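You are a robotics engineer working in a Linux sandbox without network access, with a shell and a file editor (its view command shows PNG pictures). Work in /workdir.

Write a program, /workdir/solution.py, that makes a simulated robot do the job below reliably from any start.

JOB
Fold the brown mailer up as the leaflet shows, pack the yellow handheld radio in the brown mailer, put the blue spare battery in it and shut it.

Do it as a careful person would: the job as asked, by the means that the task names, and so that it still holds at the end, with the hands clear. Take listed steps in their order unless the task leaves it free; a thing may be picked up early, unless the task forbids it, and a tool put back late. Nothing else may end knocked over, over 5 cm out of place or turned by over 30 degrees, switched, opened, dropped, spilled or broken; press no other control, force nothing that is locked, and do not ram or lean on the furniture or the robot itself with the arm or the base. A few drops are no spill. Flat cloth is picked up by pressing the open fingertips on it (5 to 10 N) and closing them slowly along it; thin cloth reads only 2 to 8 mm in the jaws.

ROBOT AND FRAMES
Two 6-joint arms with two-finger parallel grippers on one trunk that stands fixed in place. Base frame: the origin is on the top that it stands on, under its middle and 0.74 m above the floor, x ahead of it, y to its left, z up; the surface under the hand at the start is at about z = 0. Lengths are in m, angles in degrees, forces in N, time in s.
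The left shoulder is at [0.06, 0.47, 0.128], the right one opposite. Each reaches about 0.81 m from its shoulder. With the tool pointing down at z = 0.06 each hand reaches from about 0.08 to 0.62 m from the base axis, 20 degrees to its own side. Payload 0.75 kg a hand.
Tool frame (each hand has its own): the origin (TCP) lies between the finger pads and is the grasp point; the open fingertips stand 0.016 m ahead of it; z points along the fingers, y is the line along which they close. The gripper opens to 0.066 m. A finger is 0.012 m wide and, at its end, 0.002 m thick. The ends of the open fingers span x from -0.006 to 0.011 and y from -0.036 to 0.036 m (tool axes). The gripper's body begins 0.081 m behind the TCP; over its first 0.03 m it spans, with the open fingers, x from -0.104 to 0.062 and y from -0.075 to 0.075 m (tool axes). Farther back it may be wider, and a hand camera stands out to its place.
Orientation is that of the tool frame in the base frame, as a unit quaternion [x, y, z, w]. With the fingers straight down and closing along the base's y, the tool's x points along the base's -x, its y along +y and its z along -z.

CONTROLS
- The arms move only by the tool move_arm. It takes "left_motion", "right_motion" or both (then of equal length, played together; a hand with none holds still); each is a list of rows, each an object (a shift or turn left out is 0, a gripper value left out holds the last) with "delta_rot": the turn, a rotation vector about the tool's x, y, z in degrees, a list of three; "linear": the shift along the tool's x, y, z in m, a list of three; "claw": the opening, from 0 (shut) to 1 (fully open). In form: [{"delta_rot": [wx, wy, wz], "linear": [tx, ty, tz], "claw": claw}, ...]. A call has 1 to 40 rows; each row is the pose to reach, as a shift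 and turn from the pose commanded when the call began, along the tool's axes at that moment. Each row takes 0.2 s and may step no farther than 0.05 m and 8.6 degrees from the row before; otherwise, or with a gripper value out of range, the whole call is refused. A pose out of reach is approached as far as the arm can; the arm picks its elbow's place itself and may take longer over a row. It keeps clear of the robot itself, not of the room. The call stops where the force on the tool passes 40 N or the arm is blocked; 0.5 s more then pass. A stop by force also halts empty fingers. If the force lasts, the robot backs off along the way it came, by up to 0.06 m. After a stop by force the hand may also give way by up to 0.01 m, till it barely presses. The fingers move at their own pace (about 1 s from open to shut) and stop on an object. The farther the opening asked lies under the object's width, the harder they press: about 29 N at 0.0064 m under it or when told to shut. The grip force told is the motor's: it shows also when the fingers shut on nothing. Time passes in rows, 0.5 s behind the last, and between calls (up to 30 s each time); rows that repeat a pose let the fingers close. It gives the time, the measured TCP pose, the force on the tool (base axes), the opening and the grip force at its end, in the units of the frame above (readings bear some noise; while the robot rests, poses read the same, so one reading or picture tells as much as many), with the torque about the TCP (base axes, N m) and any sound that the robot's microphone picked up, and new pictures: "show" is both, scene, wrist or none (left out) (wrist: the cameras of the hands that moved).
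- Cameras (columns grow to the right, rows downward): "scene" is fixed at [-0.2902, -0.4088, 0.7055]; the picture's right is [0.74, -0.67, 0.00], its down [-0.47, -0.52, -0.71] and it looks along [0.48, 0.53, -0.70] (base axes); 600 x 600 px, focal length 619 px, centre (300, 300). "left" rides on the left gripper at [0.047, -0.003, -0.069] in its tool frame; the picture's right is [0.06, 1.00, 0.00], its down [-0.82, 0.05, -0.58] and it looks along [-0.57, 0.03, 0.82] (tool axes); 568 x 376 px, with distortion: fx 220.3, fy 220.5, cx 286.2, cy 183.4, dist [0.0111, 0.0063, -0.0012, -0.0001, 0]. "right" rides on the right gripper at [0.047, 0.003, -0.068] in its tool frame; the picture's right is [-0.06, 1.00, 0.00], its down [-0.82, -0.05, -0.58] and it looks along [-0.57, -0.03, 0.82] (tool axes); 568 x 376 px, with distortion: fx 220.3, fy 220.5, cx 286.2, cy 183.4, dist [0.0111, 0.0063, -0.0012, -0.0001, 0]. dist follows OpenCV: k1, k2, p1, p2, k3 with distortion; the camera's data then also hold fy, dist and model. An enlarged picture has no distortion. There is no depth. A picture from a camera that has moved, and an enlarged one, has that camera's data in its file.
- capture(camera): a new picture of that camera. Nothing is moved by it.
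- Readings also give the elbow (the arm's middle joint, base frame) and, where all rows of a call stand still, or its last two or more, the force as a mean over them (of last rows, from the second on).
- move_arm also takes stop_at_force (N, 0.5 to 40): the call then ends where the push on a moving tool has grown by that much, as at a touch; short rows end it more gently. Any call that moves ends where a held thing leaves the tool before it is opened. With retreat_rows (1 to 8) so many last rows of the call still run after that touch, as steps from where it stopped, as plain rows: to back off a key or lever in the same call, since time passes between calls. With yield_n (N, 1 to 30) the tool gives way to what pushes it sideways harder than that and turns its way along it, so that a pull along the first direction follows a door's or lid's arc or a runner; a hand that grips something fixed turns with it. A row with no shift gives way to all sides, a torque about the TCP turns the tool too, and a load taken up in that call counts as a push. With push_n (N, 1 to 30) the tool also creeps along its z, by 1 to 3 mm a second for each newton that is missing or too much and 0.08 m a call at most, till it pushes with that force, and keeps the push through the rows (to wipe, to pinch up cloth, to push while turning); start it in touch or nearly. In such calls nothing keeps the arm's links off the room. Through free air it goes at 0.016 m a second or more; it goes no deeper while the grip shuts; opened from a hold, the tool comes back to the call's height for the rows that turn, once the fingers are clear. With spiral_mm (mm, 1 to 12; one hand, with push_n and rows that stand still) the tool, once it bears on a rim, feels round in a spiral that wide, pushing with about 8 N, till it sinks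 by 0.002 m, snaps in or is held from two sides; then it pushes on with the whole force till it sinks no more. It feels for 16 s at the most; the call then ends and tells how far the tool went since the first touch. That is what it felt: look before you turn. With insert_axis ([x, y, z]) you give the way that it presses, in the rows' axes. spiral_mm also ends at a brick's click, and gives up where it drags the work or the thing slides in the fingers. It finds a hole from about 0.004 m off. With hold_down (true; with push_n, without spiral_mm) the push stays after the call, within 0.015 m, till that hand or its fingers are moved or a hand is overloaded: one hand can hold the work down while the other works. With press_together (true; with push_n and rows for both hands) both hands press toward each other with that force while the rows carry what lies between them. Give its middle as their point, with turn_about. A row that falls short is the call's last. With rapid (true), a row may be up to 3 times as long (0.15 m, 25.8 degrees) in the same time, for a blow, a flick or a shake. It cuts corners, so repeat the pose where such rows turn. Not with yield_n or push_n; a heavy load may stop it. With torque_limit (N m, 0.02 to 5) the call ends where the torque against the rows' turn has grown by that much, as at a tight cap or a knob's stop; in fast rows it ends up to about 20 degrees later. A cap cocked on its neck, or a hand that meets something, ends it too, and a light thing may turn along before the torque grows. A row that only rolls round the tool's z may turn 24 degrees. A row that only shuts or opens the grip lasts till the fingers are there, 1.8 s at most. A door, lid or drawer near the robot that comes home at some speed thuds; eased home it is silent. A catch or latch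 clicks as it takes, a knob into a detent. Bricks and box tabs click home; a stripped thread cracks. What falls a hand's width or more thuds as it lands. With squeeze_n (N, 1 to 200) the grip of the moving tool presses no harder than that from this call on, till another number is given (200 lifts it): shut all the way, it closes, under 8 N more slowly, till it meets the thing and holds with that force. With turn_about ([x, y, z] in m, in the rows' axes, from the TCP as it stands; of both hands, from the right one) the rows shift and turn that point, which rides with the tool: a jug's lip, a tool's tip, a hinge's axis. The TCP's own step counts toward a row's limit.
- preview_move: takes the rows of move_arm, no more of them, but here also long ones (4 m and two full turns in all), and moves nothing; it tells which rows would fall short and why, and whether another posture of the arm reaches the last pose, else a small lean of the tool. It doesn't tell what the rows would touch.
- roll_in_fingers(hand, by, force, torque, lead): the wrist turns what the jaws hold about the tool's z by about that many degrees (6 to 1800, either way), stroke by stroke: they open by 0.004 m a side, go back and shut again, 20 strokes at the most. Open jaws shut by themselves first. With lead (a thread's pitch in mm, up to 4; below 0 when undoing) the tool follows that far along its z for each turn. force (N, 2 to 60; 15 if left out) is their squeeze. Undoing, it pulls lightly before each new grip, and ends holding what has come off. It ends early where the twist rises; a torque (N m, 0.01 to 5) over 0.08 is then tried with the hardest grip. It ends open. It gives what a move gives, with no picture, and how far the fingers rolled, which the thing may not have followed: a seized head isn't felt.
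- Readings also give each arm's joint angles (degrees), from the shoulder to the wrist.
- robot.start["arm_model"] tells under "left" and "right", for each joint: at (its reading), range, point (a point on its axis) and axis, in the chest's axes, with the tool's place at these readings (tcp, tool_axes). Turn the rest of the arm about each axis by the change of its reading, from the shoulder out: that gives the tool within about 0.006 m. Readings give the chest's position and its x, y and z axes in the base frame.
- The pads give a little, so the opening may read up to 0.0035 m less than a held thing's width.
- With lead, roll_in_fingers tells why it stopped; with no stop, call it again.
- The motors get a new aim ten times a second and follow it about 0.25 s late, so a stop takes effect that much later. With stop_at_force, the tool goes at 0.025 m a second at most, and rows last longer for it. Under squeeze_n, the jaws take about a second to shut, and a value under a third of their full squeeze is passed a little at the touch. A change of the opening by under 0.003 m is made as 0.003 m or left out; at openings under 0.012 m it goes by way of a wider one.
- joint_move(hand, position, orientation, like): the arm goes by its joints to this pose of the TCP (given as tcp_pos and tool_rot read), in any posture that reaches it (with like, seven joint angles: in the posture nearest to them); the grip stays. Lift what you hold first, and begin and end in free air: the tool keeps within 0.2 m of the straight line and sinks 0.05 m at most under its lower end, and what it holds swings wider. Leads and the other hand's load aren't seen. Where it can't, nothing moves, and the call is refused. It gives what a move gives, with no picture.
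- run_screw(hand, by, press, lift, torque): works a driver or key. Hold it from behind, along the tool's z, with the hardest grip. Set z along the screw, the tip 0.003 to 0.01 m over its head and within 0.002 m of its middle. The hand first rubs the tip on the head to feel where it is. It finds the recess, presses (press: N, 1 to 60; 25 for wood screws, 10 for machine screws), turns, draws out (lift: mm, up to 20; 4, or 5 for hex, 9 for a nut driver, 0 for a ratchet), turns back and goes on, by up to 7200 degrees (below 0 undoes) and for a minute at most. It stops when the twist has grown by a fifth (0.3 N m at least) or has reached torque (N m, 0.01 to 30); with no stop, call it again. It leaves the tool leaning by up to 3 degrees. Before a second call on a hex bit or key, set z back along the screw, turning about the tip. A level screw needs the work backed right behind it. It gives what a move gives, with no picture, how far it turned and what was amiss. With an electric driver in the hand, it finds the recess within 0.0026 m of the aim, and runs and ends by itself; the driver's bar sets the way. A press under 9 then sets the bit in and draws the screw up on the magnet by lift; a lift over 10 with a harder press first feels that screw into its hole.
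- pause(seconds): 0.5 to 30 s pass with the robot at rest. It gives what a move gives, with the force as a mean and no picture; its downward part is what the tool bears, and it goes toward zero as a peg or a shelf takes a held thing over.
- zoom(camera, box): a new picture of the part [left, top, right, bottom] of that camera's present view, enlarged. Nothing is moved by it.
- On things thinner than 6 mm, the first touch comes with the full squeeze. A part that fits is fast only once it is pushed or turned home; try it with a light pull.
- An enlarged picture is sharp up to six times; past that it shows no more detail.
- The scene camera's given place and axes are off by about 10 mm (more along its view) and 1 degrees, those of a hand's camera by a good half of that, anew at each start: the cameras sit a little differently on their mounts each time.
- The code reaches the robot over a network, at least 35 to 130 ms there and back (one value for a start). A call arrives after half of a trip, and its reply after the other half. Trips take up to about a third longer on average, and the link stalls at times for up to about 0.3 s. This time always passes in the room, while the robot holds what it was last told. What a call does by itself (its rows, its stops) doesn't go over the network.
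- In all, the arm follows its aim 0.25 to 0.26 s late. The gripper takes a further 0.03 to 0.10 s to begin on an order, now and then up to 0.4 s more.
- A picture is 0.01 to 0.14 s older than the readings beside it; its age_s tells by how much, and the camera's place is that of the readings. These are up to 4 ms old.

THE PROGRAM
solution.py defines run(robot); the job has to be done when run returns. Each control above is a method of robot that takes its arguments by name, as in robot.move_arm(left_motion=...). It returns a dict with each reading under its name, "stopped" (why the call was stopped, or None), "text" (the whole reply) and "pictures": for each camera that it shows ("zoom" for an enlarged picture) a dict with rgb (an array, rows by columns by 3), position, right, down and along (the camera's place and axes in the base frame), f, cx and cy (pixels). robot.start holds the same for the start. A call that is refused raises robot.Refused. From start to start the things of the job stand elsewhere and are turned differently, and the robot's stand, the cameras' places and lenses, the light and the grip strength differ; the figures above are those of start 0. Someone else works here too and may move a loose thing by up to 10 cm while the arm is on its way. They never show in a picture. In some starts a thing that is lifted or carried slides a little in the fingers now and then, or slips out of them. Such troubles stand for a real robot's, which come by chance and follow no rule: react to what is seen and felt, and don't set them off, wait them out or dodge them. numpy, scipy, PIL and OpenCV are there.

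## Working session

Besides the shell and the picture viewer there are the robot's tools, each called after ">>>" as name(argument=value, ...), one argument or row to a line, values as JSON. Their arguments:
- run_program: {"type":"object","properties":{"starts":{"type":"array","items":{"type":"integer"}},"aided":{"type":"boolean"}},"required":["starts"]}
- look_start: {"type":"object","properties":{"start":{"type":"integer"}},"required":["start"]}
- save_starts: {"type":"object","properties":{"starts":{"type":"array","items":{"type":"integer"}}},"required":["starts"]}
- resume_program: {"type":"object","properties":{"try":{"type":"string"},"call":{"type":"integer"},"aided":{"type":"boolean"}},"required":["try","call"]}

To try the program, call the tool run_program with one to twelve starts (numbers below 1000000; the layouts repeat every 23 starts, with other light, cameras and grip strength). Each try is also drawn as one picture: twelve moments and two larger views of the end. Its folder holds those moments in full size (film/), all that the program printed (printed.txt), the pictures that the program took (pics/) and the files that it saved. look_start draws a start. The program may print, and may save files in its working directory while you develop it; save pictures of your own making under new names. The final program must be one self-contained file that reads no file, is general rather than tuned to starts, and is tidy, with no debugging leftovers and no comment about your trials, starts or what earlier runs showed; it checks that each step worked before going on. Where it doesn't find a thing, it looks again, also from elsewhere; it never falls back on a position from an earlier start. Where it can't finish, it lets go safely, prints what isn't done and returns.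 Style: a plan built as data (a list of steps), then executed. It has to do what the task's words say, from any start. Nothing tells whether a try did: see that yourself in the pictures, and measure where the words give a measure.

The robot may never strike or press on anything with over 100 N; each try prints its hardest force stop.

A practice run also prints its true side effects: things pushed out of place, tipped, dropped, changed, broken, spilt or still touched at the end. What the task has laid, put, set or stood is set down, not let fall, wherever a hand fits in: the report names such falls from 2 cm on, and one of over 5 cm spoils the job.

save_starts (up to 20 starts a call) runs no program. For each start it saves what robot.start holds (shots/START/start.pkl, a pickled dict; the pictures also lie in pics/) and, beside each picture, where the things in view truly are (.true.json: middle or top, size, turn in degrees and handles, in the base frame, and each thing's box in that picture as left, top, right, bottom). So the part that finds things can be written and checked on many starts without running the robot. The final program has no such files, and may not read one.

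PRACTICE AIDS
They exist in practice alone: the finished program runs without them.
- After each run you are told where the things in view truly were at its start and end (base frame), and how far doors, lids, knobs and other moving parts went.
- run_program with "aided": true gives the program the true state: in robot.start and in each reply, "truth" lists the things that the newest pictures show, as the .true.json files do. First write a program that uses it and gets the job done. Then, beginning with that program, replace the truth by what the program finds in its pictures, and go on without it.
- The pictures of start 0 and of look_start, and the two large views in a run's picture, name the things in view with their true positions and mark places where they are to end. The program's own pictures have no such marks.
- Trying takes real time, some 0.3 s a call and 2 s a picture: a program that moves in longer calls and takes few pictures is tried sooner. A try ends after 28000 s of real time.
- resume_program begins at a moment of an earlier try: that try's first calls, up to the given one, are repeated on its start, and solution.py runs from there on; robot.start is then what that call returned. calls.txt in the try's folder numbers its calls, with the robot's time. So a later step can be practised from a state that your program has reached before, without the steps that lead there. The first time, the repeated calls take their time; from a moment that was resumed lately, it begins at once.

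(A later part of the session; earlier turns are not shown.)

```bash
cd /workdir && cat src/40_cell.py
```

```text
# ---------------------------------------------------------------- the work cell

class Cell:
    """The rig, what is known of the mailer, and the ways of looking at it and taking hold of it."""

    ZERO_SPREAD = (1.5, 0.6, 0.6, 3.5, 2.0, 4.0)
    MOUNT_SPREAD = (6, 6, 8, 0.5, 0.5, 0.5)
    SCENE_SPREAD = (7, 7, 12, 0.7, 0.7, 0.7)
    GAZES = ((0, 0, 330, 20, 10, 0), (0, 30, 260, 10, -15, -50), (30, 30, 250, 35, 15, 45),
             (-40, 110, 190, 0, -10, 30), (40, 100, 190, 30, 20, -30), (-40, 60, 190, 30, -20, 0))

    def __init__(self, robot):
        self.rig = Rig(robot)
        self.arms = self.rig.arms
        self.mailer = Mailer()
        self.scene_mount = np.zeros(6)
        self.agreement = 0.0
        self.fast = set()               # the panels that the side walls' tabs have made fast

    # Way points

    def tip(self, spot, azimuth, tilt=0.0, slant=0.0, camera=-1, claw=0.0, finger=0, force=(0, 0, 0)):
        """A way point, in the mailer's frame, for the tip of one finger or for the middle between both.

        The fingers close along the azimuth; finger 1 is the one on that side, finger -1 the other. The wrist tilts
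        toward the azimuth and slants to the left of it, and the camera is to its left (1) or right (-1).
        """
        R = self.mailer.R @ spin(azimuth * EZ) @ spin(tilt * EY) @ spin(-slant * EX) @ axes(-EZ, camera * EX)
        at = vec(0, camera * finger * (OPENING / 2 * claw + 1), TIP)
        return Way(self.mailer.at(*spot) - R @ at, R, claw, self.mailer.R @ np.asarray(force, float), at)

    def grip(self, spot, along, camera, claw=0.0, force=(0, 0, 0)):
        """A way point, in the mailer's frame, with the fingertips at a spot, pointing along, and the camera to one side."""
        R = self.mailer.R @ axes(along, np.cross(along, camera))
        return Way(self.mailer.at(*spot) - TIP * R[:, 2], R, claw, self.mailer.R @ np.asarray(force, float))

    def aside(self, hand):
        return Way(vec(270, 380 * SIDE[hand], 220), axes(-EZ, EY))

    def gaze(self, hand, target, distance, lean, pitch, yaw):
        """A way point from which the hand's camera sees the target above the fingers."""
        R = spin(yaw * EZ) @ spin(-SIDE[hand] * lean * EX) @ spin(pitch * EY) @ axes(-EZ, EY)
        return Way(target - R @ (vec(47, 0, -69) + distance * vec(-sin(20), 0, cos(20))), R, claw=1)

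    def post(self, hand):
        """A way point clear of the mailer on the hand's own side, looking at it."""
        side, mailer = SIDE[hand], self.mailer
        tall = [side * (y - mailer.place[1]) + 65 for _, y, z in mailer.corners() if z > 150]
        spot = mailer.R.T @ vec(max(0, 210 - mailer.place[0]), side * max([150] + tall), 170)
        return self.tip(spot, 180 - mailer.place[2], 0, -side * 12, -side, claw=1)

    # Looking

    def view(self, camera):
        picture = self.rig.call("capture", camera=camera)["pictures"][camera]
        return View(picture, self.arms.get(camera), self.scene_mount)

    def calibrate(self):
        """Find the blank, then both arms' joint zeros and the cameras' mounts from views of it."""
        rig, mailer = self.rig, self.mailer
        for hand in HANDS:
            rig.jump(hand, self.aside(hand))
        scene = self.view("scene")
        mailer.place[:] = search_blank([scene], range(-180, 180, 4))
        everything, all_views = loose(self.scene_mount, self.SCENE_SPREAD), [scene]
        fit([scene], mailer, loose(mailer.place, (30, 30, 5)) + everything, (10, 8, 5, 3))
        place = mailer.place.copy()
        for hand, arm in self.arms.items():
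            unknowns, views = loose(arm.zero, self.ZERO_SPREAD) + loose(arm.mount, self.MOUNT_SPREAD), []
            for dx, dy, distance, lean, pitch, yaw in self.GAZES:
                target = vec(place[0] + 70 + dx, place[1] + SIDE[hand] * dy, 0)
                rig.move({hand: [self.gaze(hand, target, distance, lean, pitch, SIDE[hand] * yaw)]}, speed=150, rest=2)
                views.append(self.view(hand))
                if len(views) == 1:
                    mailer.place[:] = search_blank(views, place[2] + np.arange(-12, 13, 3))
                fit(views, mailer, loose(mailer.place, (12, 12, 1.5)) + unknowns,
                    (30, 30, 20, 12, 8, 4) if len(views) < 4 else (15, 8, 4), np.r_[place, np.zeros(12)])
            rig.move({hand: [self.aside(hand)]}, speed=150)
            everything += unknowns
            all_views += views
            place = mailer.place.copy() if hand == "left" else place
        edges = fit(all_views, mailer, loose(mailer.place, (20, 20, 3)) + everything,
                    (25, 15, 8, 5, 3, 3), np.r_[place, np.zeros(30)])
        self.agreement = min(e.agreeing().sum() / max(1, e.expected) for e in edges)

    def calibrated(self):
        """Whether every view of the blank has agreed with the others."""
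        return self.agreement > 0.3

    def look(self, *panels):
        """Measure the mailer's place, the folds that are still free to move, and the folds of these panels."""
        mailer = self.mailer
        views = [self.view(hand) for hand, arm in self.arms.items() if not arm.held] + [self.view("scene")]
        panels = [name for name in NAMES if name in (*panels, "front", "back", "lid") and name not in self.fast]
        spreads = [10 if name in panels else 0.1 if name in self.fast else 1 for name in NAMES]
        unknowns = loose(mailer.place, (5, 5, 2)) + loose(mailer.folds, spreads)[1:]
        fit(views, mailer, unknowns, (20, 12, 8, 4, 3))
        if Outline(views, mailer).search(panels):
            fit(views, mailer, unknowns, (20, 12, 8, 4, 3))

    def folded(self, least):
        """Whether each of these panels is seen to be folded at least so far."""
        self.look(*least)
        return all(self.mailer[name] >= angle for name, angle in least.items())

    def near(self, place, distance, turn):
        off = self.mailer.place - place
        return np.hypot(*off[:2]) < distance and abs(off[2]) < turn

    def placed(self, place):
        self.look()
        return self.near(place, 30, 18)

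    # Taking hold and letting go

    def approach(self, ways):
        """Bring hands from free air to just short of these way points."""
        self.rig.swing({hand: [way.back(70), way.back(12)] for hand, way in ways.items()})

    def leave(self, hands, clear=70):
        """Draw hands back along their fingers."""
        self.rig.move({hand: [self.arms[hand].goal.back(0), self.arms[hand].goal.back(clear)] for hand in hands}, speed=200)

    def retire(self, *hands):
        """Let go and stand clear."""
        for hand in hands:
            self.release(hand)
        self.rig.swing({hand: [self.post(hand)] for hand in hands}, rest=1)

    def bear_down(self, hand, way):
        """Press on the mailer with the shut fingers."""
        arm = self.arms[hand]
        self.rig.swing({hand: [way.back(90), way.back(15)]})
        self.rig.move({hand: [way.back(0), way.but(force=-6 * EZ)]}, speed=50, rest=1)
        self.rig.move({hand: [way.but(arm.miss()[2] * EZ)]})
        arm.hold("floor")

    def take(self, hand, panel, way_to, claw=0.5, thickness=CARD):
        """Look from just short of a panel, then pinch it at the way point that way_to gives."""
        if self.arms[hand].held == panel:
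            return
        self.release(hand)
        self.rig.swing({hand: [way_to().back(100).but(claw=claw)]}, rest=1)
        self.look(panel)
        way = way_to().but(claw=claw, force=(0, 0, 0))
        self.rig.move({hand: [way.back(50)]}, speed=200)
        self.rig.move({hand: [way, way.but(claw=0)]}, speed=60, rest=3)
        self.pinched(hand, panel, thickness)

    def pinched(self, hand, thing, thickness=CARD):
        """Check by their opening that the shut fingers have this thing between them."""
        arm, least = self.arms[hand], max(1, thickness - 5)
        if not least < arm.width < thickness + 3:
            raise Failed(f"the {hand} hand did not get the {thing}; its fingers stand {arm.width:.0f} mm apart")
        arm.hold(thing, least)

    def release(self, hand):
        arm = self.arms[hand]
        if arm.held:
            way = arm.goal.back(0)
            opened = way.but(claw=0.35 if arm.least > 0 else None)
            arm.hold()
            self.rig.move({hand: [way, opened, opened, opened.back(85)]}, speed=150)

    def slide(self, hand, goal):
        """Slide the mailer to a place with the hand that holds it."""
        if self.near(goal, 5, 2):
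            return
        mailer, way, path = self.mailer, self.arms[hand].goal, []
        begin, origin, turned = mailer.place.copy(), mailer.at(0, 0, 0), mailer.R
        for share, bearing in ((0, 0), (0.25, 0), (0.5, 0), (0.75, 0), (1, 0), (1, 1)):
            mailer.place[:] = begin + share * (goal - begin)
            turn = mailer.R @ turned.T
            path.append(Way(mailer.at(0, 0, 0) + turn @ (way.p - origin), turn @ way.R, way.claw,
                            bearing * turn @ way.force, way.at))
        self.rig.move({hand: path}, speed=90)

    def withdraw(self):
        """From wherever the hands are: open them on the card, draw them out and raise them. A load stays in its hand."""
        self.rig.halt()
        for hand, arm in self.arms.items():
            if arm.held not in LOADS:
                arm.hold()
            way = arm.goal.but(claw=None if arm.held else max(0.35, arm.goal.claw))
            try:
                self.rig.move({hand: [way, way, way.back(70)]})
            except Failed:
                self.rig.halt()
        for hand, arm in self.arms.items():
            out = arm.goal.p[:2] - arm.points[0, :2]
            spot = arm.points[0, :2] + out * min(1, 420 / np.linalg.norm(out))
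            self.rig.swing({hand: [Way(vec(*spot, 240), axes(-EZ, arm.goal.R[:, 1]))]})

    def recover(self):
        """Get the hands clear and see afresh how the mailer lies."""
        self.withdraw()
        x, y, _ = self.mailer.place
        free = [hand for hand, arm in self.arms.items() if not arm.held]
        targets = {hand: vec(max(x, 150) + 50, SIDE[hand] * max(SIDE[hand] * y + 30, -80), 50) for hand in free}
        self.rig.swing({hand: [self.gaze(hand, target, 300, 20, 0, 0)] for hand, target in targets.items()}, rest=2)
        self.look()
        self.retire(*free)
```

```bash
cd /workdir && cat src/50_fold.py
```

```text
# ---------------------------------------------------------------- folding the box

class Hinge:
    """A crease along the table: a point of it, and the azimuth in which its panel lies when flat."""

    def __init__(self, u, v, azimuth):
        self.point, self.out = vec(u, v, CARD / 2), heading(azimuth)
        self.azimuth = azimuth

    def turned(self, angle, vector):
        return spin(angle * np.cross(self.out, EZ)) @ vector

    def at(self, angle, radius, off=0.0):
        """The point at this radius, and this far off the panel's middle on its outer side."""
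        return self.point + self.turned(angle, radius * self.out - off * EZ)

    def push(self, angle, force):
        return self.turned(angle, force * EZ)


class Folder(Cell):
    """The moves that make a box of the blank. Card springs back, so each crease is bent past square and held a while."""

    front_grip = (0, 0)

    def drag(self, goal):
        """Slide the flat blank to a place with a fingertip of each hand on it."""
        mailer, rig, u = self.mailer, self.rig, 85

        def fingers():
            return {hand: self.tip((u, side * 100, CARD + 0.5), 180 - mailer.place[2], 0, 10 - side * 12, -side, force=-6 * EZ)
                    for hand, side in SIDE.items()}

        first = fingers()
        self.approach(first)
        rig.move({hand: [way.back(0), way] for hand, way in first.items()}, speed=50)
        begin, paths = mailer.place.copy(), {hand: [] for hand in HANDS}
        for share in np.linspace(0, 1, 5)[1:]:
            mailer.place[:] = begin + share * (goal - begin)
            for hand, way in fingers().items():
                paths[hand].append(way)
        rig.move(paths, speed=70, rest=1)
        left, right = (self.arms[hand].point(first[hand].at) for hand in HANDS)
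        mailer.place[2] = np.degrees(np.arctan2(*(left - right)[1::-1])) - 90
        mailer.place[:2] = ((left + right) / 2 - mailer.R @ vec(u, 0, 0))[:2]
        self.leave(HANDS)
        self.retire(*HANDS)

    def crack(self, hand, hinge, radius, preload, begin, end, camera=-1):
        """Lift a panel that lies nearly flat by the grip of a finger pad on its edge, while the other hand holds the mailer.

        Returns the function that gives the finger's way point at a fold, and so far beyond the edge.
        """
        def edge(fold, beyond=0.0, force=(0, 0, 0)):
            return self.tip(hinge.at(fold, radius, 0.8) + (beyond + 1) * hinge.out, hinge.azimuth, 11, 0, camera, 1, 1, force)

        rig, other, out = self.rig, OTHER[hand], self.mailer.R @ hinge.out
        holder, begin = self.arms[other].goal, max(0, begin - 3)
        self.approach({hand: edge(begin, 7)})
        rig.settle([hand])
        rig.move({hand: [edge(begin, 6, -3 * EZ)] * 2 + [edge(begin, 0, -push * hinge.out - 3 * EZ) for push in (3, preload)],
                  other: [holder] * 3 + [holder.but(force=holder.force + out * preload / 4)]}, speed=35, rest=1)
        self.mailer.place[:2] += out[:2] * (out @ self.arms[hand].miss())
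        rig.move({hand: [edge(fold, 0, hinge.turned(fold, 2 * EZ - preload * (1 - (fold / end) ** 2 / 3) * hinge.out))
                         for fold in np.linspace(begin, end, 6)]}, speed=70)
        return edge

    # Front wall

    def pinch_front(self, hand, angle, force=(0, 0, -10)):
        """The fingers on both faces of the front wall, the wrist slanting to the hand's own side."""
        side, (v, slant) = SIDE[hand], self.front_grip
        spot = Hinge(-HALF_U, side * v, 180).at(angle, 24 + slant / 3)
        return self.tip(spot, 180, 90 - angle, -side * slant, -side, 0, 0, force)

    def lean_front(self, hand, angles, weight=10, **options):
        self.mailer["front"] = angles[-1]
        self.rig.move({hand: [self.pinch_front(hand, angle, -weight * EZ) for angle in angles]}, **options)

    def hold_front(self, hand, v=50, slant=20):
        """Pinch the front wall from above and hold it upright."""
        if self.arms[hand].held == "front":
            return
        if self.arms[OTHER[hand]].held == "front":
            self.retire(*HANDS)
        self.front_grip = v, slant
        self.take(hand, "front", lambda: self.pinch_front(hand, self.mailer["front"]))
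        self.lean_front(hand, [90 if self.fast else 86], rest=1)

    def bring(self, hand, place, *grip):
        """Slide the mailer to a place by its front wall."""
        self.hold_front(hand, *grip)
        self.slide(hand, place)

    def scoop_front(self):
        """Get the left hand's outer finger under the front wall, lift the wall and shut the fingers on it."""
        mailer, rig, hinge = self.mailer, self.rig, Hinge(-HALF_U, 25, 180)
        holder = self.tip((36, -5, CARD + 0.5), -35, 30, force=-14 * EZ)
        self.bear_down("right", holder)
        if mailer["front"] < 6:
            holder = self.arms["right"].goal
            edge = self.crack("left", Hinge(-HALF_U, 22, 180), 64.8, 13, mailer["front"], 38)
            rig.move({"left": [edge(38), edge(30, 22)], "right": [holder]})
            mailer["front"] = 8
            if not self.folded({"front": 4}):
                raise Failed("the front wall still lies flat")

        def finger(angle, radius, off=0.0, tilt=31, claw=1.0, force=0.0):
            return self.tip(hinge.at(angle, radius, off), 180, tilt, 0, -1, claw, 1, hinge.push(angle, force))

        if self.arms["left"].goal.p[2] > 100:
            self.approach({"left": finger(12, 84)})
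        path = [finger(12, 84), finger(1, 75), finger(1, 62)]
        path += [finger(angle, radius, 2.5, tilt, claw, 1.5) for angle, radius, tilt, claw in (
            (20, 55, 31, 1), (32, 52, 31, 0.9), (45, 50, 31, 0.75), (60, 48, 31, 0.6), (72, 36, 22, 0.45), (80, 24, 10, 0.3))]
        rig.move({"left": path}, speed=70)
        self.front_grip = 25, 0
        self.lean_front("left", [80], 0, rest=2)
        self.pinched("left", "front")
        self.release("right")

    def raise_front(self):
        if self.mailer["front"] < 55:
            self.scoop_front()
        self.hold_front("left", 25, 0)
        self.rig.swing({"right": [self.tip((260, -40, 80), 0, 11, claw=1, finger=1)]})
        self.lean_front("left", (95, 110, 125, 139, 145), 4, rest=1)
        self.rig.call("pause", seconds=4)
        self.lean_front("left", [95])

    # Back wall, which is steered by the lid

    def lift_lid(self, place):
        """Crease the lid so that it stands off the table and can be pinched."""
        hinge, mailer = Hinge(HALF_U + WALL, -25, 0), self.mailer

        def finger(angle, radius, force=0.0):
            return self.tip(hinge.at(angle, radius, 1), 0, 11, -angle / 5, -1, 1, 1, hinge.turned(angle, (-force, 0, force / 3)))

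        self.hold_front("left", 25, 0)
        self.lean_front("left", [118])
        self.slide("left", place)
        begin = max(0, mailer["lid"])
        self.crack("right", hinge, 162.5, 9, begin, 16 + begin / 2)
        mailer["lid"], mailer["front"] = 80, 100
        self.rig.move({"right": [finger(angle, 161, force) for angle, force in ((30, 6), (45, 5), (60, 4), (75, 3), (90, 3))],
                       "left": [self.pinch_front("left", angle) for angle in (118, 118, 115, 110, 100)]}, speed=120)
        mailer["lid"] = 36
        self.rig.move({"right": [finger(70, 168), finger(50, 185), finger(40, 200)]}, speed=150, rest=1)

    def pinch_lid(self, back, rise, force=(0, 0, 0)):
        """The right hand's fingers on both faces of the lid, reaching in over its corner."""
        spot = Hinge(HALF_U, -42, 0).at(back, WALL) + 62 * vec(cos(rise), 0, sin(rise))
        return self.tip(spot, 0, min(48, 90 - rise), -40, -1, 0, 0, force)

    def hold_lid(self):
        mailer, arm = self.mailer, self.arms["right"]
        if arm.held == "lid":
            return
        self.rig.swing({"right": [self.pinch_lid(mailer["back"], max(45, mailer.rise)).back(115).but(claw=1)]}, rest=1)
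        self.look("tuck")
        way = self.pinch_lid(mailer["back"], mailer.rise)
        mailer["lid"] = max(mailer.rise, 50) - mailer["back"]
        self.rig.move({"right": [way.back(100).but(claw=1), way.but(claw=0.7), self.pinch_lid(mailer["back"], mailer.rise)]},
                      speed=100, rest=2)
        self.pinched("right", "lid")

    def steer_back(self, steps, **options):
        """Move the back wall by the pinched lid through steps of wall angle, lid's rise, push on the wall, and weight."""
        hinge, mailer = Hinge(HALF_U, 0, 0), self.mailer
        forces = [hinge.push(back, push) - weight * hinge.turned(back, EX) for back, _, push, weight in steps]
        paths = {"right": [self.pinch_lid(back, rise, force) for (back, rise, _, _), force in zip(steps, forces)]}
        if self.arms["left"].held == "front":
            mailer["front"] = 87
            paths["left"] = [self.pinch_front("left", 87, (-force[0] / 2, 0, -10)) for force in forces]
        mailer["back"], mailer["lid"] = steps[-1][0], steps[-1][1] - steps[-1][0]
        self.rig.move(paths, speed=70, **options)

    def raise_back(self, place):
        mailer = self.mailer
        if not self.near(place, 12, 5):
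            self.bring("left", place)
        if mailer["back"] < 25:
            if self.arms["left"].held:
                self.lean_front("left", [84])
                self.release("left")
            self.bear_down("left", self.tip((38, 40, CARD + 0.5), 180, 14, claw=0.1, force=-16 * EZ))
            self.hold_lid()
            self.steer_back(((12, 52, 6, -2), (35, 56, 6, -2), (58, 60, 6, -1), (80, 62, 6, 0)), rest=1)
            self.steer_back(((62, 60, 2, 0), (48, 56, 0, 2)))
        self.hold_front("left")
        self.hold_lid()
        self.steer_back(((65, 60, 3, 2), (85, 60, 6, 2), (105, 58, 7, 2), (122, 52, 7, 2), (138, 44, 7, 2)), rest=1)
        self.rig.call("pause", seconds=5)
        self.steer_back(((120, 44, 4, 2), (100, 44, 2, 1), (76, 42, 0, 0)))
        self.release("right")
        mailer["back"], mailer["lid"] = 71, -47
        self.rig.swing({"right": [self.tip((130, -220, 170), 0, 10, -25)]}, rest=1)

    # Ears

    def fold_front_ear(self, hand, place):
        """Sweep the front ear on this hand's side in."""
        side, name, mailer = SIDE[hand], f"{hand} front ear", self.mailer
        hinge, yaw, lean = Hinge(-HALF_U, side * EAR_V, 180), 25 * (hand == "left"), 20

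        def finger(angle, force=0.0, spare=0):
            inward = hinge.push(mailer["front"], 1)
            way, normal = side * cos(angle) * EY + sin(angle) * inward, side * sin(angle) * EY - cos(angle) * inward
            off = np.interp(angle, (0, 90, 160), (12, 6, 8))
            spot = hinge.at(mailer["front"], 19) + 38 * way + (off + spare) * normal
            return self.tip(spot, side * (90 + yaw), lean * cos(yaw), -side * lean * sin(yaw), -side, force=-force * normal)

        self.bring(OTHER[hand], place)
        self.rig.swing({hand: [finger(0, spare=10).back(100)]}, rest=1)
        self.look(name)
        self.rig.move({hand: [finger(0, spare=10).back(55)]}, speed=200)
        mailer[name] = 150
        sweep = [finger(angle, 2) for angle in np.linspace(8, 156 if hand == "left" else 146, 8)]
        self.rig.move({hand: [finger(0, spare=10)] + sweep}, speed=70, rest=1)
        self.rig.call("pause", seconds=3)
        mailer[name] = 90
        self.rig.move({hand: [finger(angle) for angle in (135, 110, 75)] + [finger(75).back(80)]}, speed=120, rest=1)

    def pinch_ear(self, hand, back, angle, claw=0.0, force=(0, 0, 0), deep=False):
        """The fingers on both faces of the back ear on this hand's side, slanting away from the lid's wing."""
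        side = SIDE[hand]
        hinge = Hinge(HALF_U, side * EAR_V, 0)
        up, way = hinge.turned(back, EX), side * cos(angle) * EY + sin(angle) * hinge.push(back, 1)
        radius, out, slant = (24, 30, 12) if deep else (34, 34, np.interp(angle, (10, 90), (36, 0)))
        return self.grip(hinge.at(back, radius) + out * way, -cos(slant) * up - sin(slant) * way, way, claw, force)

    def fold_back_ear(self, hand, place):
        """Take the back ear between the fingers and turn it in."""
        mailer, rig, name = self.mailer, self.rig, f"{hand} back ear"
        self.bring(OTHER[hand], place)
        self.take(hand, name, lambda: self.pinch_ear(hand, mailer["back"], mailer[name]), 0.45)
        angles = np.linspace(max(0, mailer[name]), 90, 6)
        mailer[name] = 90
        rig.move({hand: [self.pinch_ear(hand, 74 + angle / 9, angle, 0.09) for angle in angles]})
        mailer[name] = 155
        rig.move({hand: [self.pinch_ear(hand, 85, angle) for angle in (90, 90, 110, 130, 145, 158)]}, rest=1)
        rig.call("pause", seconds=4)
        mailer[name] = 90
        rig.move({hand: [self.pinch_ear(hand, back, angle) for back, angle in ((85, 135), (82, 112), (76, 90))]})
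        self.release(hand)

    # Side walls, each of outer wall, spine and inner wall

    def note_side(self, hand, folds):
        for name, angle in zip(("outer", "spine", "inner"), folds):
            self.mailer[f"{hand} {name}"] = angle

    def side_spot(self, side, folds, radius, off):
        """A point by the inner side wall at these three folds, and the side's crease."""
        hinge, (outer, spine, inner) = Hinge(0, side * HALF_V, side * 90), np.cumsum(folds)
        along = WALL * hinge.turned(outer, hinge.out) + SPINE * hinge.turned(spine, hinge.out)
        return along + hinge.at(inner, radius, off), hinge

    def pinch_side(self, hand, height, claw=0.0, weight=0.0):
        side = SIDE[hand]
        return self.tip((0, side * (HALF_V - SPINE / 2), height), side * 90, 0, 0, -side, claw, 0, -weight * EZ)

    def hold_side(self, hand):
        """Pinch a finished side wall."""
        self.take(hand, f"{hand} outer", lambda: self.pinch_side(hand, 35), thickness=SPINE + CARD)
        self.rig.move({hand: [self.pinch_side(hand, 35, 0, 8)]}, rest=1)

    def lift_side(self, hand, place):
        """Crease the inner wall so that it stays off the table, get under its edge, and lift the whole side by it."""
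        side, other, mailer, rig = SIDE[hand], OTHER[hand], self.mailer, self.rig

        def finger(outer, inner, force=0.0, beyond=0.0):
            spot, hinge = self.side_spot(side, (outer, (inner - outer) / 2, (inner - outer) / 2), INNER + beyond, 1.5)
            way = self.tip(spot, side * 90, 20, 0, -side, 1, 1, hinge.turned((outer + inner) / 2, force * (EZ / 3 - hinge.out)))
            return way.back(-10).but(force=way.force)

        if self.fast:
            self.hold_side(other)
            self.slide(other, place)
            self.retire(hand)
            self.look()
        else:
            if not self.near(place, 8, 4):
                self.bring(hand, place)
            self.retire(*HANDS)
            self.look()
            self.bear_down(other, self.tip((0, -side * 42, CARD + 0.5), -side * 90, 5, 0, side, force=-13 * EZ))
        begin = max(0, sum(mailer[f"{hand} {name}"] for name in ("outer", "spine", "inner")))
        edge = self.crack(hand, Hinge(0, side * (HALF_V + WALL), side * 90), SPINE + INNER, 12, min(begin, 30), 50, -side)
        rig.move({hand: [edge(50), edge(42, 16), finger(0, 22, 0, 22), finger(0, 11, 0, 12), finger(0, 12, 3)]}, speed=80)
        self.note_side(hand, (70, 22, 8))
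        rig.move({hand: [finger(*step) for step in ((8, 32, 4), (22, 48, 4), (38, 65, 4), (54, 82, 3), (70, 100, 3))]},
                 speed=110, rest=1)
        self.note_side(hand, (33, 14, 0))
        rig.move({hand: [finger(55, 78, 0, 12), finger(45, 62, 0, 30), finger(40, 52, 0, 48)]}, speed=150, rest=1)
        if not self.fast:
            self.release(other)

    def roller(self, hand, folds, radius, tilt, gap, force):
        """The inner finger pushing the inner side wall at these folds; the outer one, given a gap, backs the outer wall."""
        side, gape = SIDE[hand], max(0, 110 - tilt - sum(folds))
        spot, hinge = self.side_spot(side, folds, INNER - (INNER - radius) * cos(gape), 2.5 + (INNER - radius) * sin(gape))
        width = 0 if gap is None else (HALF_V + 1.5 + gap - side * spot[1]) / cos(tilt) - 1
        return self.tip(spot, side * 90, tilt, 0, -side, width / OPENING, -1, hinge.push(sum(folds), force))

    def stand_back(self, hand, back):
        """Hold the back wall at this angle by its folded ear, unless a finished side holds it."""
        if not self.fast:
            self.take(hand, f"{hand} back ear", lambda: self.pinch_ear(hand, self.mailer["back"], 90, deep=True), 0.45)
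            self.mailer["back"] = min(back, 90)
            self.rig.move({hand: [self.pinch_ear(hand, back, 90, force=-3 * EZ, deep=True)]}, speed=50, rest=1)

    def roll_side(self, hand):
        """Stand the outer wall up, roll the inner wall over the ears, and stroke it down so that its tabs find their slots."""
        rig, other, out = self.rig, OTHER[hand], self.mailer.R @ (SIDE[hand] * EY)
        if self.fast:
            self.hold_side(other)
        self.stand_back(other, 80)
        path = [self.roller(hand, *step) for step in (
            ((30, 2, 10), 36, 22, None, 1.5), ((45, 4, 13), 34, 25, None, 1.5), ((62, 7, 18), 27, 28, None, 1.5),
            ((78, 10, 23), 19, 30, None, 2), ((91, 12, 28), 13, 30, None, 2))]
        rig.move({hand: [path[0].back(0).but(35 * out + 30 * EZ), path[0].back(0).but(22 * out)]}, speed=150)
        self.note_side(hand, (91, 12, 28))
        rig.move({hand: path}, speed=70)
        self.stand_back(other, 91)
        for steps in ([((91, 25, 34), 13, 30, 9, 8)], [((91, 45, 36), 15, 30, 6, 9)], [((91, 62, 37), 19, 28, 4, 8)],
                      [((91, 80, 36), 30, 22, 3, 5), ((90, 88, 48), 44, 14, 3, 4)],
                      [((90, 90, 61), 57, 6, 2, 2), ((90, 90, 70), 59, 0, 2, 2)]):
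            self.note_side(hand, steps[-1][0])
            rig.move({hand: [self.roller(hand, *step) for step in steps]}, speed=70, rest=1)
        rig.move({hand: [self.pinch_side(hand, 10)]}, speed=30, rest=5)
        if self.arms[hand].width > SPINE + CARD + 3:
            raise Failed(f"the {hand} inner wall is not down")
        rig.move({hand: [self.pinch_side(hand, z, 0, weight) for z, weight in ((10, 0), (10, 0), (8, 10), (5, 17))]},
                 speed=30, rest=1, squeeze_n=10)
        self.note_side(hand, (90, 85, 95))
        rig.move({hand: [self.pinch_side(hand, z, claw) for z, claw in ((5, 0), (5, 0.4), (95, 0.4))]}, speed=150, squeeze_n=200)
        self.retire(other)

    def lock_side(self, hand):
        """Roll a side over, then press on top of the doubled wall till its two tabs have clicked home."""
        side, rig = SIDE[hand], self.rig
        top = lambda z, weight=0: self.tip((0, side * (HALF_V - 5), z), 180, 0, 0, -side, 0.8, 0, -weight * EZ)
        clicks = rig.clicks
        self.roll_side(hand)
        rig.swing({hand: [top(95), top(78)]})
        rig.settle([hand])
        for weight in (16, 22):
            rig.move({hand: [top(69), top(69, weight)]}, speed=40, rest=4)
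            if rig.clicks >= clicks + 2:
                break
        rig.move({hand: [top(69), top(95)]}, speed=150)
        self.retire(hand)

    def locked(self, hand):
        """Whether this side stands by itself; it then holds the walls and its ears square."""
        panels = [f"{hand} {name}" for name in ("outer", "spine", "inner", "front ear", "back ear")]
        if not self.folded({panels[0]: 80, panels[1]: 0, panels[2]: 0}):
            return False
        for name in panels + ["front", "back"]:
            self.mailer["lid"] += (self.mailer[name] - 90) * (name == "back")
            self.mailer[name] = 90
            self.fast.add(name)
        return True
```

```bash
cd /workdir && cat src/30_vision.py src/35_items.py
```

```text
# ---------------------------------------------------------------- pictures

class View:
    """A picture, the calibrated place of its camera, and its colours relative to the green table top."""

    def __init__(self, picture, arm=None, mount=None):
        self.rgb = np.asarray(picture["rgb"])
        self.lens = {key: picture[key] for key in ("f", "fy", "cx", "cy", "dist") if key in picture}
        self.arm, self.mount = arm, arm.mount if arm else mount
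        self.p = 1e3 * np.array(picture["position"], float)
        self.R = Rotation.from_matrix(np.c_[picture["right"], picture["down"], picture["along"]]).as_matrix()
        if arm:
            self.q = arm.q.copy()
            p, R = arm.chain(self.q)[:2]
            self.p, self.R = R.T @ (self.p - p), R.T @ self.R
        smooth = cv2.GaussianBlur(self.rgb.astype(np.float32), (0, 0), 0.7) + 3
        self.light = smooth.mean(2)
        red, green = np.log(smooth[..., 0] / smooth[..., 1]), np.log(smooth[..., 1] / smooth[..., 2])
        top = (red < -0.06) & (green > 0) & (green - red > 0.2) & (self.light > 35)
        cast = (np.median(red[top]), np.median(green[top])) if top.sum() > 1000 else (-0.18, 0.15)
        self.red, self.green = red - cast[0], green - cast[1]
        self.table = (self.red < 0.1) & (np.abs(self.green) < 0.13) & (self.light > 22)
        self.card = (self.red > 0.25) & (self.red < 0.6) & (self.green > 0.04) & (self.green < 0.42) & (self.light > 25)
        self.brown = smooth[..., 0] * np.exp(-cast[0] - 0.18) - 0.5 * (smooth[..., 1] + smooth[..., 2])

    def camera(self):
        p, R = self.p + self.R @ self.mount[:3], self.R @ spin(self.mount[3:])
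        if self.arm:
            tcp, tool = self.arm.chain(self.q + self.arm.zero)[:2]
            p, R = tcp + tool @ p, tool @ R
        return p, R

    def project(self, points, camera=None):
        """Pixel positions of base-frame points; those behind the camera come far outside the picture."""
        p, R = camera or self.camera()
        local = (points - p) @ R
        depth = np.maximum(local[..., 2], 1.0)
        x, y = local[..., 0] / depth, local[..., 1] / depth
        k1, k2, p1, p2, k3 = self.lens.get("dist", np.zeros(5))
        r2 = np.minimum(x * x + y * y, 4)
        gain = 1 + r2 * (k1 + r2 * (k2 + r2 * k3))
        x, y = x * gain + 2 * p1 * x * y + p2 * (r2 + 2 * x * x), y * gain + p1 * (r2 + 2 * y * y) + 2 * p2 * x * y
        pixels = np.stack([self.lens["cx"] + self.lens["f"] * x,
                           self.lens["cy"] + self.lens.get("fy", self.lens["f"]) * y], -1)
        return np.where(local[..., 2:] > 20, pixels, -1e4)

    def holds(self, pixels, margin=0):
        height, width = self.light.shape
        return (pixels > margin).all(-1) & (pixels[..., 0] < width - margin) & (pixels[..., 1] < height - margin)

    @staticmethod
    def sample(image, pixels):
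        return map_coordinates(image.astype(np.float32), [pixels[..., 1] - 0.5, pixels[..., 0] - 0.5], order=1)


class Edges:
    """The mailer's edges that a view should show against the table, and where it does show them."""

    def __init__(self, view, mailer, reach):
        self.view, self.mailer = view, mailer
        camera = view.camera()
        turns, shifts = (part[EDGE_OWNERS] for part in mailer.frames())
        placed = lambda flat: np.einsum("nij,nj->ni", turns, flat) + shifts
        rays = camera[0] - placed(EDGE_POINTS)
        facing = np.einsum("ni,ni->n", turns[:, :, 2], rays) / np.linalg.norm(rays, axis=1)
        flat = EDGE_POINTS + np.sign(facing)[:, None] * EZ * CARD / 2
        pixels = view.project(placed(flat), camera)
        outward = view.project(placed(flat + EDGE_NORMALS), camera) - pixels
        normals = view.project(placed(flat + np.cross(EDGE_NORMALS, EZ)), camera) - pixels
        normals = normals[:, ::-1] * (1, -1) / (np.linalg.norm(normals, axis=1, keepdims=True) + 1e-9)
        scale = (normals * outward).sum(1)
        normals *= np.sign(scale)[:, None]
        keep = np.flatnonzero(view.holds(pixels, 5) & (np.abs(facing) > 0.15))
        meets = lambda mm: mailer.range_along(camera[0], placed(flat + mm * EDGE_NORMALS)[keep] - camera[0])
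        keep = keep[(meets(-0.5) > 0.99) & np.isinf(meets(3.5))]
        narrow = np.isfinite(meets(9))
        if reach > 8:
            keep, narrow = keep[~narrow], narrow[~narrow]
        self.expected = len(keep)
        shift, found = self.search(pixels[keep], normals[keep], reach, narrow)
        keep = keep[found]
        self.flat, self.owners, self.normals = flat[keep], EDGE_OWNERS[keep], normals[keep]
        self.seen = pixels[keep] + shift[found, None] * self.normals

    def search(self, pixels, normals, reach, narrow):
        """Along each normal, the nearest good step from card to something else."""
        steps = np.arange(-reach - 10, reach + 10.01, 0.5)
        lines = pixels[:, None] + steps[None, :, None] * normals[:, None]
        total = lambda image: np.pad(np.cumsum(self.view.sample(image, lines), 1), ((0, 0), (1, 0)))
        card, table, brown = total(self.view.card), total(self.view.table), self.view.sample(self.view.brown, lines)
        k = np.arange(20, len(steps) - 20)
        drop = (brown[:, k - 1] - brown[:, k + 1]) * self.view.holds(lines[:, k], 3)
        on_card = (card[:, k - 2] - card[:, k - 10]) / 8 > 0.7
        on_table = ((table[:, k + 20] - table[:, k + 3]) / 17 > 0.35) | (narrow[:, None] & (drop > 3))
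        score = drop * on_card * on_table * (1 - 0.5 * np.abs(steps[k]) / reach)
        rows, best = np.arange(len(pixels)), score.argmax(1)
        found = (score[rows, best] > 1) & (best > 0) & (best < len(k) - 1)
        best = np.clip(best, 1, len(k) - 2)
        a, b, c = drop[rows, best - 1], drop[rows, best], drop[rows, best + 1]
        return steps[k][best] + 0.5 * np.clip(0.5 * (a - c) / (a - 2 * b + c - 1e-6), -1, 1), found

    def misfit(self, frames=None):
        turns, shifts = frames or self.mailer.frames()
        points = np.einsum("nij,nj->ni", turns[self.owners], self.flat) + shifts[self.owners]
        return ((self.view.project(points) - self.seen) * self.normals).sum(1)

    def agreeing(self):
        return np.abs(self.misfit()) < 1.5


def fit(views, mailer, unknowns, reaches, centres=None):
    """Adjust the unknowns, given as (array, index, spread), till the mailer's edges lie where the views show them."""
    get = lambda: np.array([array[index] for array, index, _ in unknowns])
    spread = np.array([s for _, _, s in unknowns], float)
    centres = get() if centres is None else centres

    def misfit(values):
        for (array, index, _), value in zip(unknowns, values):
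            array[index] = value
        frames = mailer.frames()
        return np.concatenate([e.misfit(frames) for e in edges])

    for reach in reaches:
        edges = [Edges(view, mailer, reach) for view in views]
        values = get()
        base = misfit(values)
        J = np.array([(misfit(values + 0.01 * e) - base) / 0.01 for e in np.eye(len(values))]).T
        step = np.zeros(len(values))
        for _ in range(5):
            weight = 1 / (1 + ((base + J @ step) / (0.15 * reach)) ** 2) / (0.4 * reach) ** 2
            information = J.T @ (J * weight[:, None]) + np.diag(spread ** -2)
            step = -np.linalg.solve(information, J.T @ (weight * base) + (values - centres) / spread ** 2)
        misfit(values + step)
    return edges


def loose(array, spreads):
    return [(array, index, spread) for index, spread in enumerate(spreads)]


class Outline:
    """How much more card than table (mm2) the views show where the mailer is taken to be."""

    def __init__(self, views, mailer):
        self.mailer, self.layers = mailer, []
        for view in views:
            p, R = view.camera()
            evidence = cv2.resize((1.0 * view.card - view.table).astype(np.float32), None, fx=0.5, fy=0.5, interpolation=cv2.INTER_AREA)
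            area = (2 * np.linalg.norm(mailer.at(0, 0, 0) - p) / view.lens["f"]) ** 2
            self.layers.append((view, p, R, area * evidence))
        self.best = self.score()

    def score(self):
        corners, total = self.mailer.corners(), 0.0
        for view, p, R, evidence in self.layers:
            ahead = np.maximum(0, 21 - (corners - p) @ R[:, 2])
            pixels = np.round(8 * view.project(corners + ahead[:, None] * R[:, 2], (p, R)) - 8).astype(np.int32)
            mask = np.zeros(evidence.shape, np.uint8)
            for outline in np.split(pixels, np.flatnonzero(np.diff(CORNER_OWNERS)) + 1):
                cv2.fillPoly(mask, [outline], 1, shift=4)
            total += evidence[mask > 0].sum()
        return total

    def try_steps(self, array, steps, gain):
        """Take the best of these changes to the mailer's place or folds, if it gains enough."""
        before, scores = array.copy(), []
        for step in steps:
            array[:] = before + step
            scores.append(self.score())
        better = max(scores) > self.best + gain
        array[:] = before + better * steps[np.argmax(scores)]
        self.best = max(scores) if better else self.best
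        return better

    def search(self, panels):
        """Move the mailer and bend these panels as far as the views plainly ask for it. Tells whether they do."""
        mailer, first = self.mailer, self.best
        for _ in range(8):
            moved = False
            for size in (40, 20, 10, 5):
                moved |= self.try_steps(mailer.place, size * np.r_[np.diag((1, 1, 0.4)), -np.diag((1, 1, 0.4))], 1000)
            for name in panels:
                bend = 1.0 * (np.array(NAMES) == name)
                ways = [bend, bend - (np.array(NAMES) == "lid")] if name == "back" else [bend]
                angles = np.arange(-70, 91, 8) if name == "lid" else np.arange(0, 121, 8)
                moved |= self.try_steps(mailer.folds, [way * (angle - mailer[name]) for way in ways for angle in angles], 600)
            if not moved:
                break
        return self.best > first


def search_blank(views, turns):
    """The place at which the flat blank best covers the card that the views show."""
    cell, half = 4.0, 85
    grid = np.stack([*np.meshgrid(np.arange(-400, 800, cell), np.arange(-500, 700, cell)), np.full((300, 300), CARD)], -1)
    evidence = np.zeros(grid.shape[:2], np.float32)
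    for view in views:
        evidence += view.sample(1.0 * view.card - view.table, view.project(grid))
    best = (-np.inf, None)
    for turn in turns:
        shape = np.zeros((2 * half + 1, 2 * half + 1), np.uint8)
        for panel in PANELS.values():
            corners = np.array(panel[3]) @ spin(turn * EZ)[:2, :2].T / cell + half
            cv2.fillPoly(shape, [np.round(16 * corners).astype(np.int32)], 1, shift=4)
        pattern = 2 * shape.astype(np.float32) - cv2.dilate(shape, np.ones((11, 11), np.uint8))
        _, score, _, (column, row) = cv2.minMaxLoc(cv2.matchTemplate(evidence, pattern, cv2.TM_CCORR))
        if score > best[0]:
            best = score, vec(*grid[row + half, column + half, :2], turn)
    return best[1]


# ---------------------------------------------------------------- the things to pack

class Item:
    """A flat thing with a coloured rim: its body's size, the rim's width, and how far it sticks out at its head."""

    def __init__(self, name, size, rim, head, tint):
        self.name, self.size, self.rim, self.head, self.tint = name, vec(*size), rim, head, tint
        along, across = np.meshgrid(*(np.arange(-half - 5.5, half + 6) for half in self.size[:2] / 2))
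        self.spots = np.c_[along.ravel(), across.ravel()]
        depth = (self.size[:2] / 2 - np.abs(self.spots)).min(1)
        self.band, self.margin = (depth > 0) & (depth < rim), depth < -1
        self.weights = self.band / self.band.sum() - self.margin / self.margin.sum()

    def laid(self, place, z, spots=None):
        """Points of the top face when the body's middle and its head's azimuth are at this place."""
        flat = place[:2] + (self.spots if spots is None else spots) @ spin(place[2] * EZ)[:2, :2].T
        return np.c_[flat, np.full(len(flat), z)]

    def find(self, view, floor, middle, reach):
        """Where a view shows it lying at this height within reach of a point: x, y and azimuth, or None."""
        cell, z, camera = 2.0, floor + self.size[2], view.camera()
        colour = np.clip(self.tint(view), 0, 1).astype(np.float32)
        shown = lambda image, points: view.sample(image, view.project(points, camera))
        half = int(np.hypot(*self.size[:2]) / 2 / cell) + 5
        steps = cell * np.arange(-int(reach / cell) - half, int(reach / cell) + half + 1)
        grid = np.stack([*np.meshgrid(middle[0] + steps, middle[1] + steps), np.full((len(steps),) * 2, z)], -1)
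        evidence, best = shown(colour, grid), (-np.inf, None)
        for turn in range(0, 180, 5):
            pattern = np.zeros((2 * half + 1,) * 2, np.float32)
            columns, rows = np.round(self.laid(vec(0, 0, turn), 0)[:, :2].T / cell).astype(int) + half
            np.add.at(pattern, (rows, columns), self.weights)
            _, score, _, (column, row) = cv2.minMaxLoc(cv2.matchTemplate(evidence, pattern, cv2.TM_CCORR))
            if score > best[0]:
                best = score, vec(*grid[row + half, column + half, :2], turn)
        result = minimize(lambda place: -shown(colour, self.laid(place, z)) @ self.weights, best[1], method="Nelder-Mead",
                          options={"initial_simplex": best[1] + 2 * np.eye(4, 3), "xatol": 0.1, "fatol": 1e-3})
        place, self.score = result.x, -result.fun
        if self.score < 0.22:
            return None
        keys = self.spots[(np.abs(self.spots[:, 0] + 13) < 3) & (np.abs(self.spots[:, 1]) < 14)]
        if shown(view.light, self.laid(place, z, keys)).mean() < shown(view.light, self.laid(place, z, -keys)).mean():
            place[2] -= 180
        return place

    def on_table(self, view, place):
        around = self.laid(place, 0, 1.3 * self.spots[self.margin])
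        return view.sample(view.table, view.project(around)).mean() > 0.6


BOARD = 10.0
RADIO = Item("radio", (93, 49, 22), 4, 32, lambda view: np.minimum((view.green - 0.3) / 0.5, view.red / 0.2))
BATTERY = Item("battery", (72, 44, 17), 5, 0, lambda view: (-view.green - 0.35) / 0.25 * (view.light > 20))
LOADS = (RADIO.name, BATTERY.name)
```

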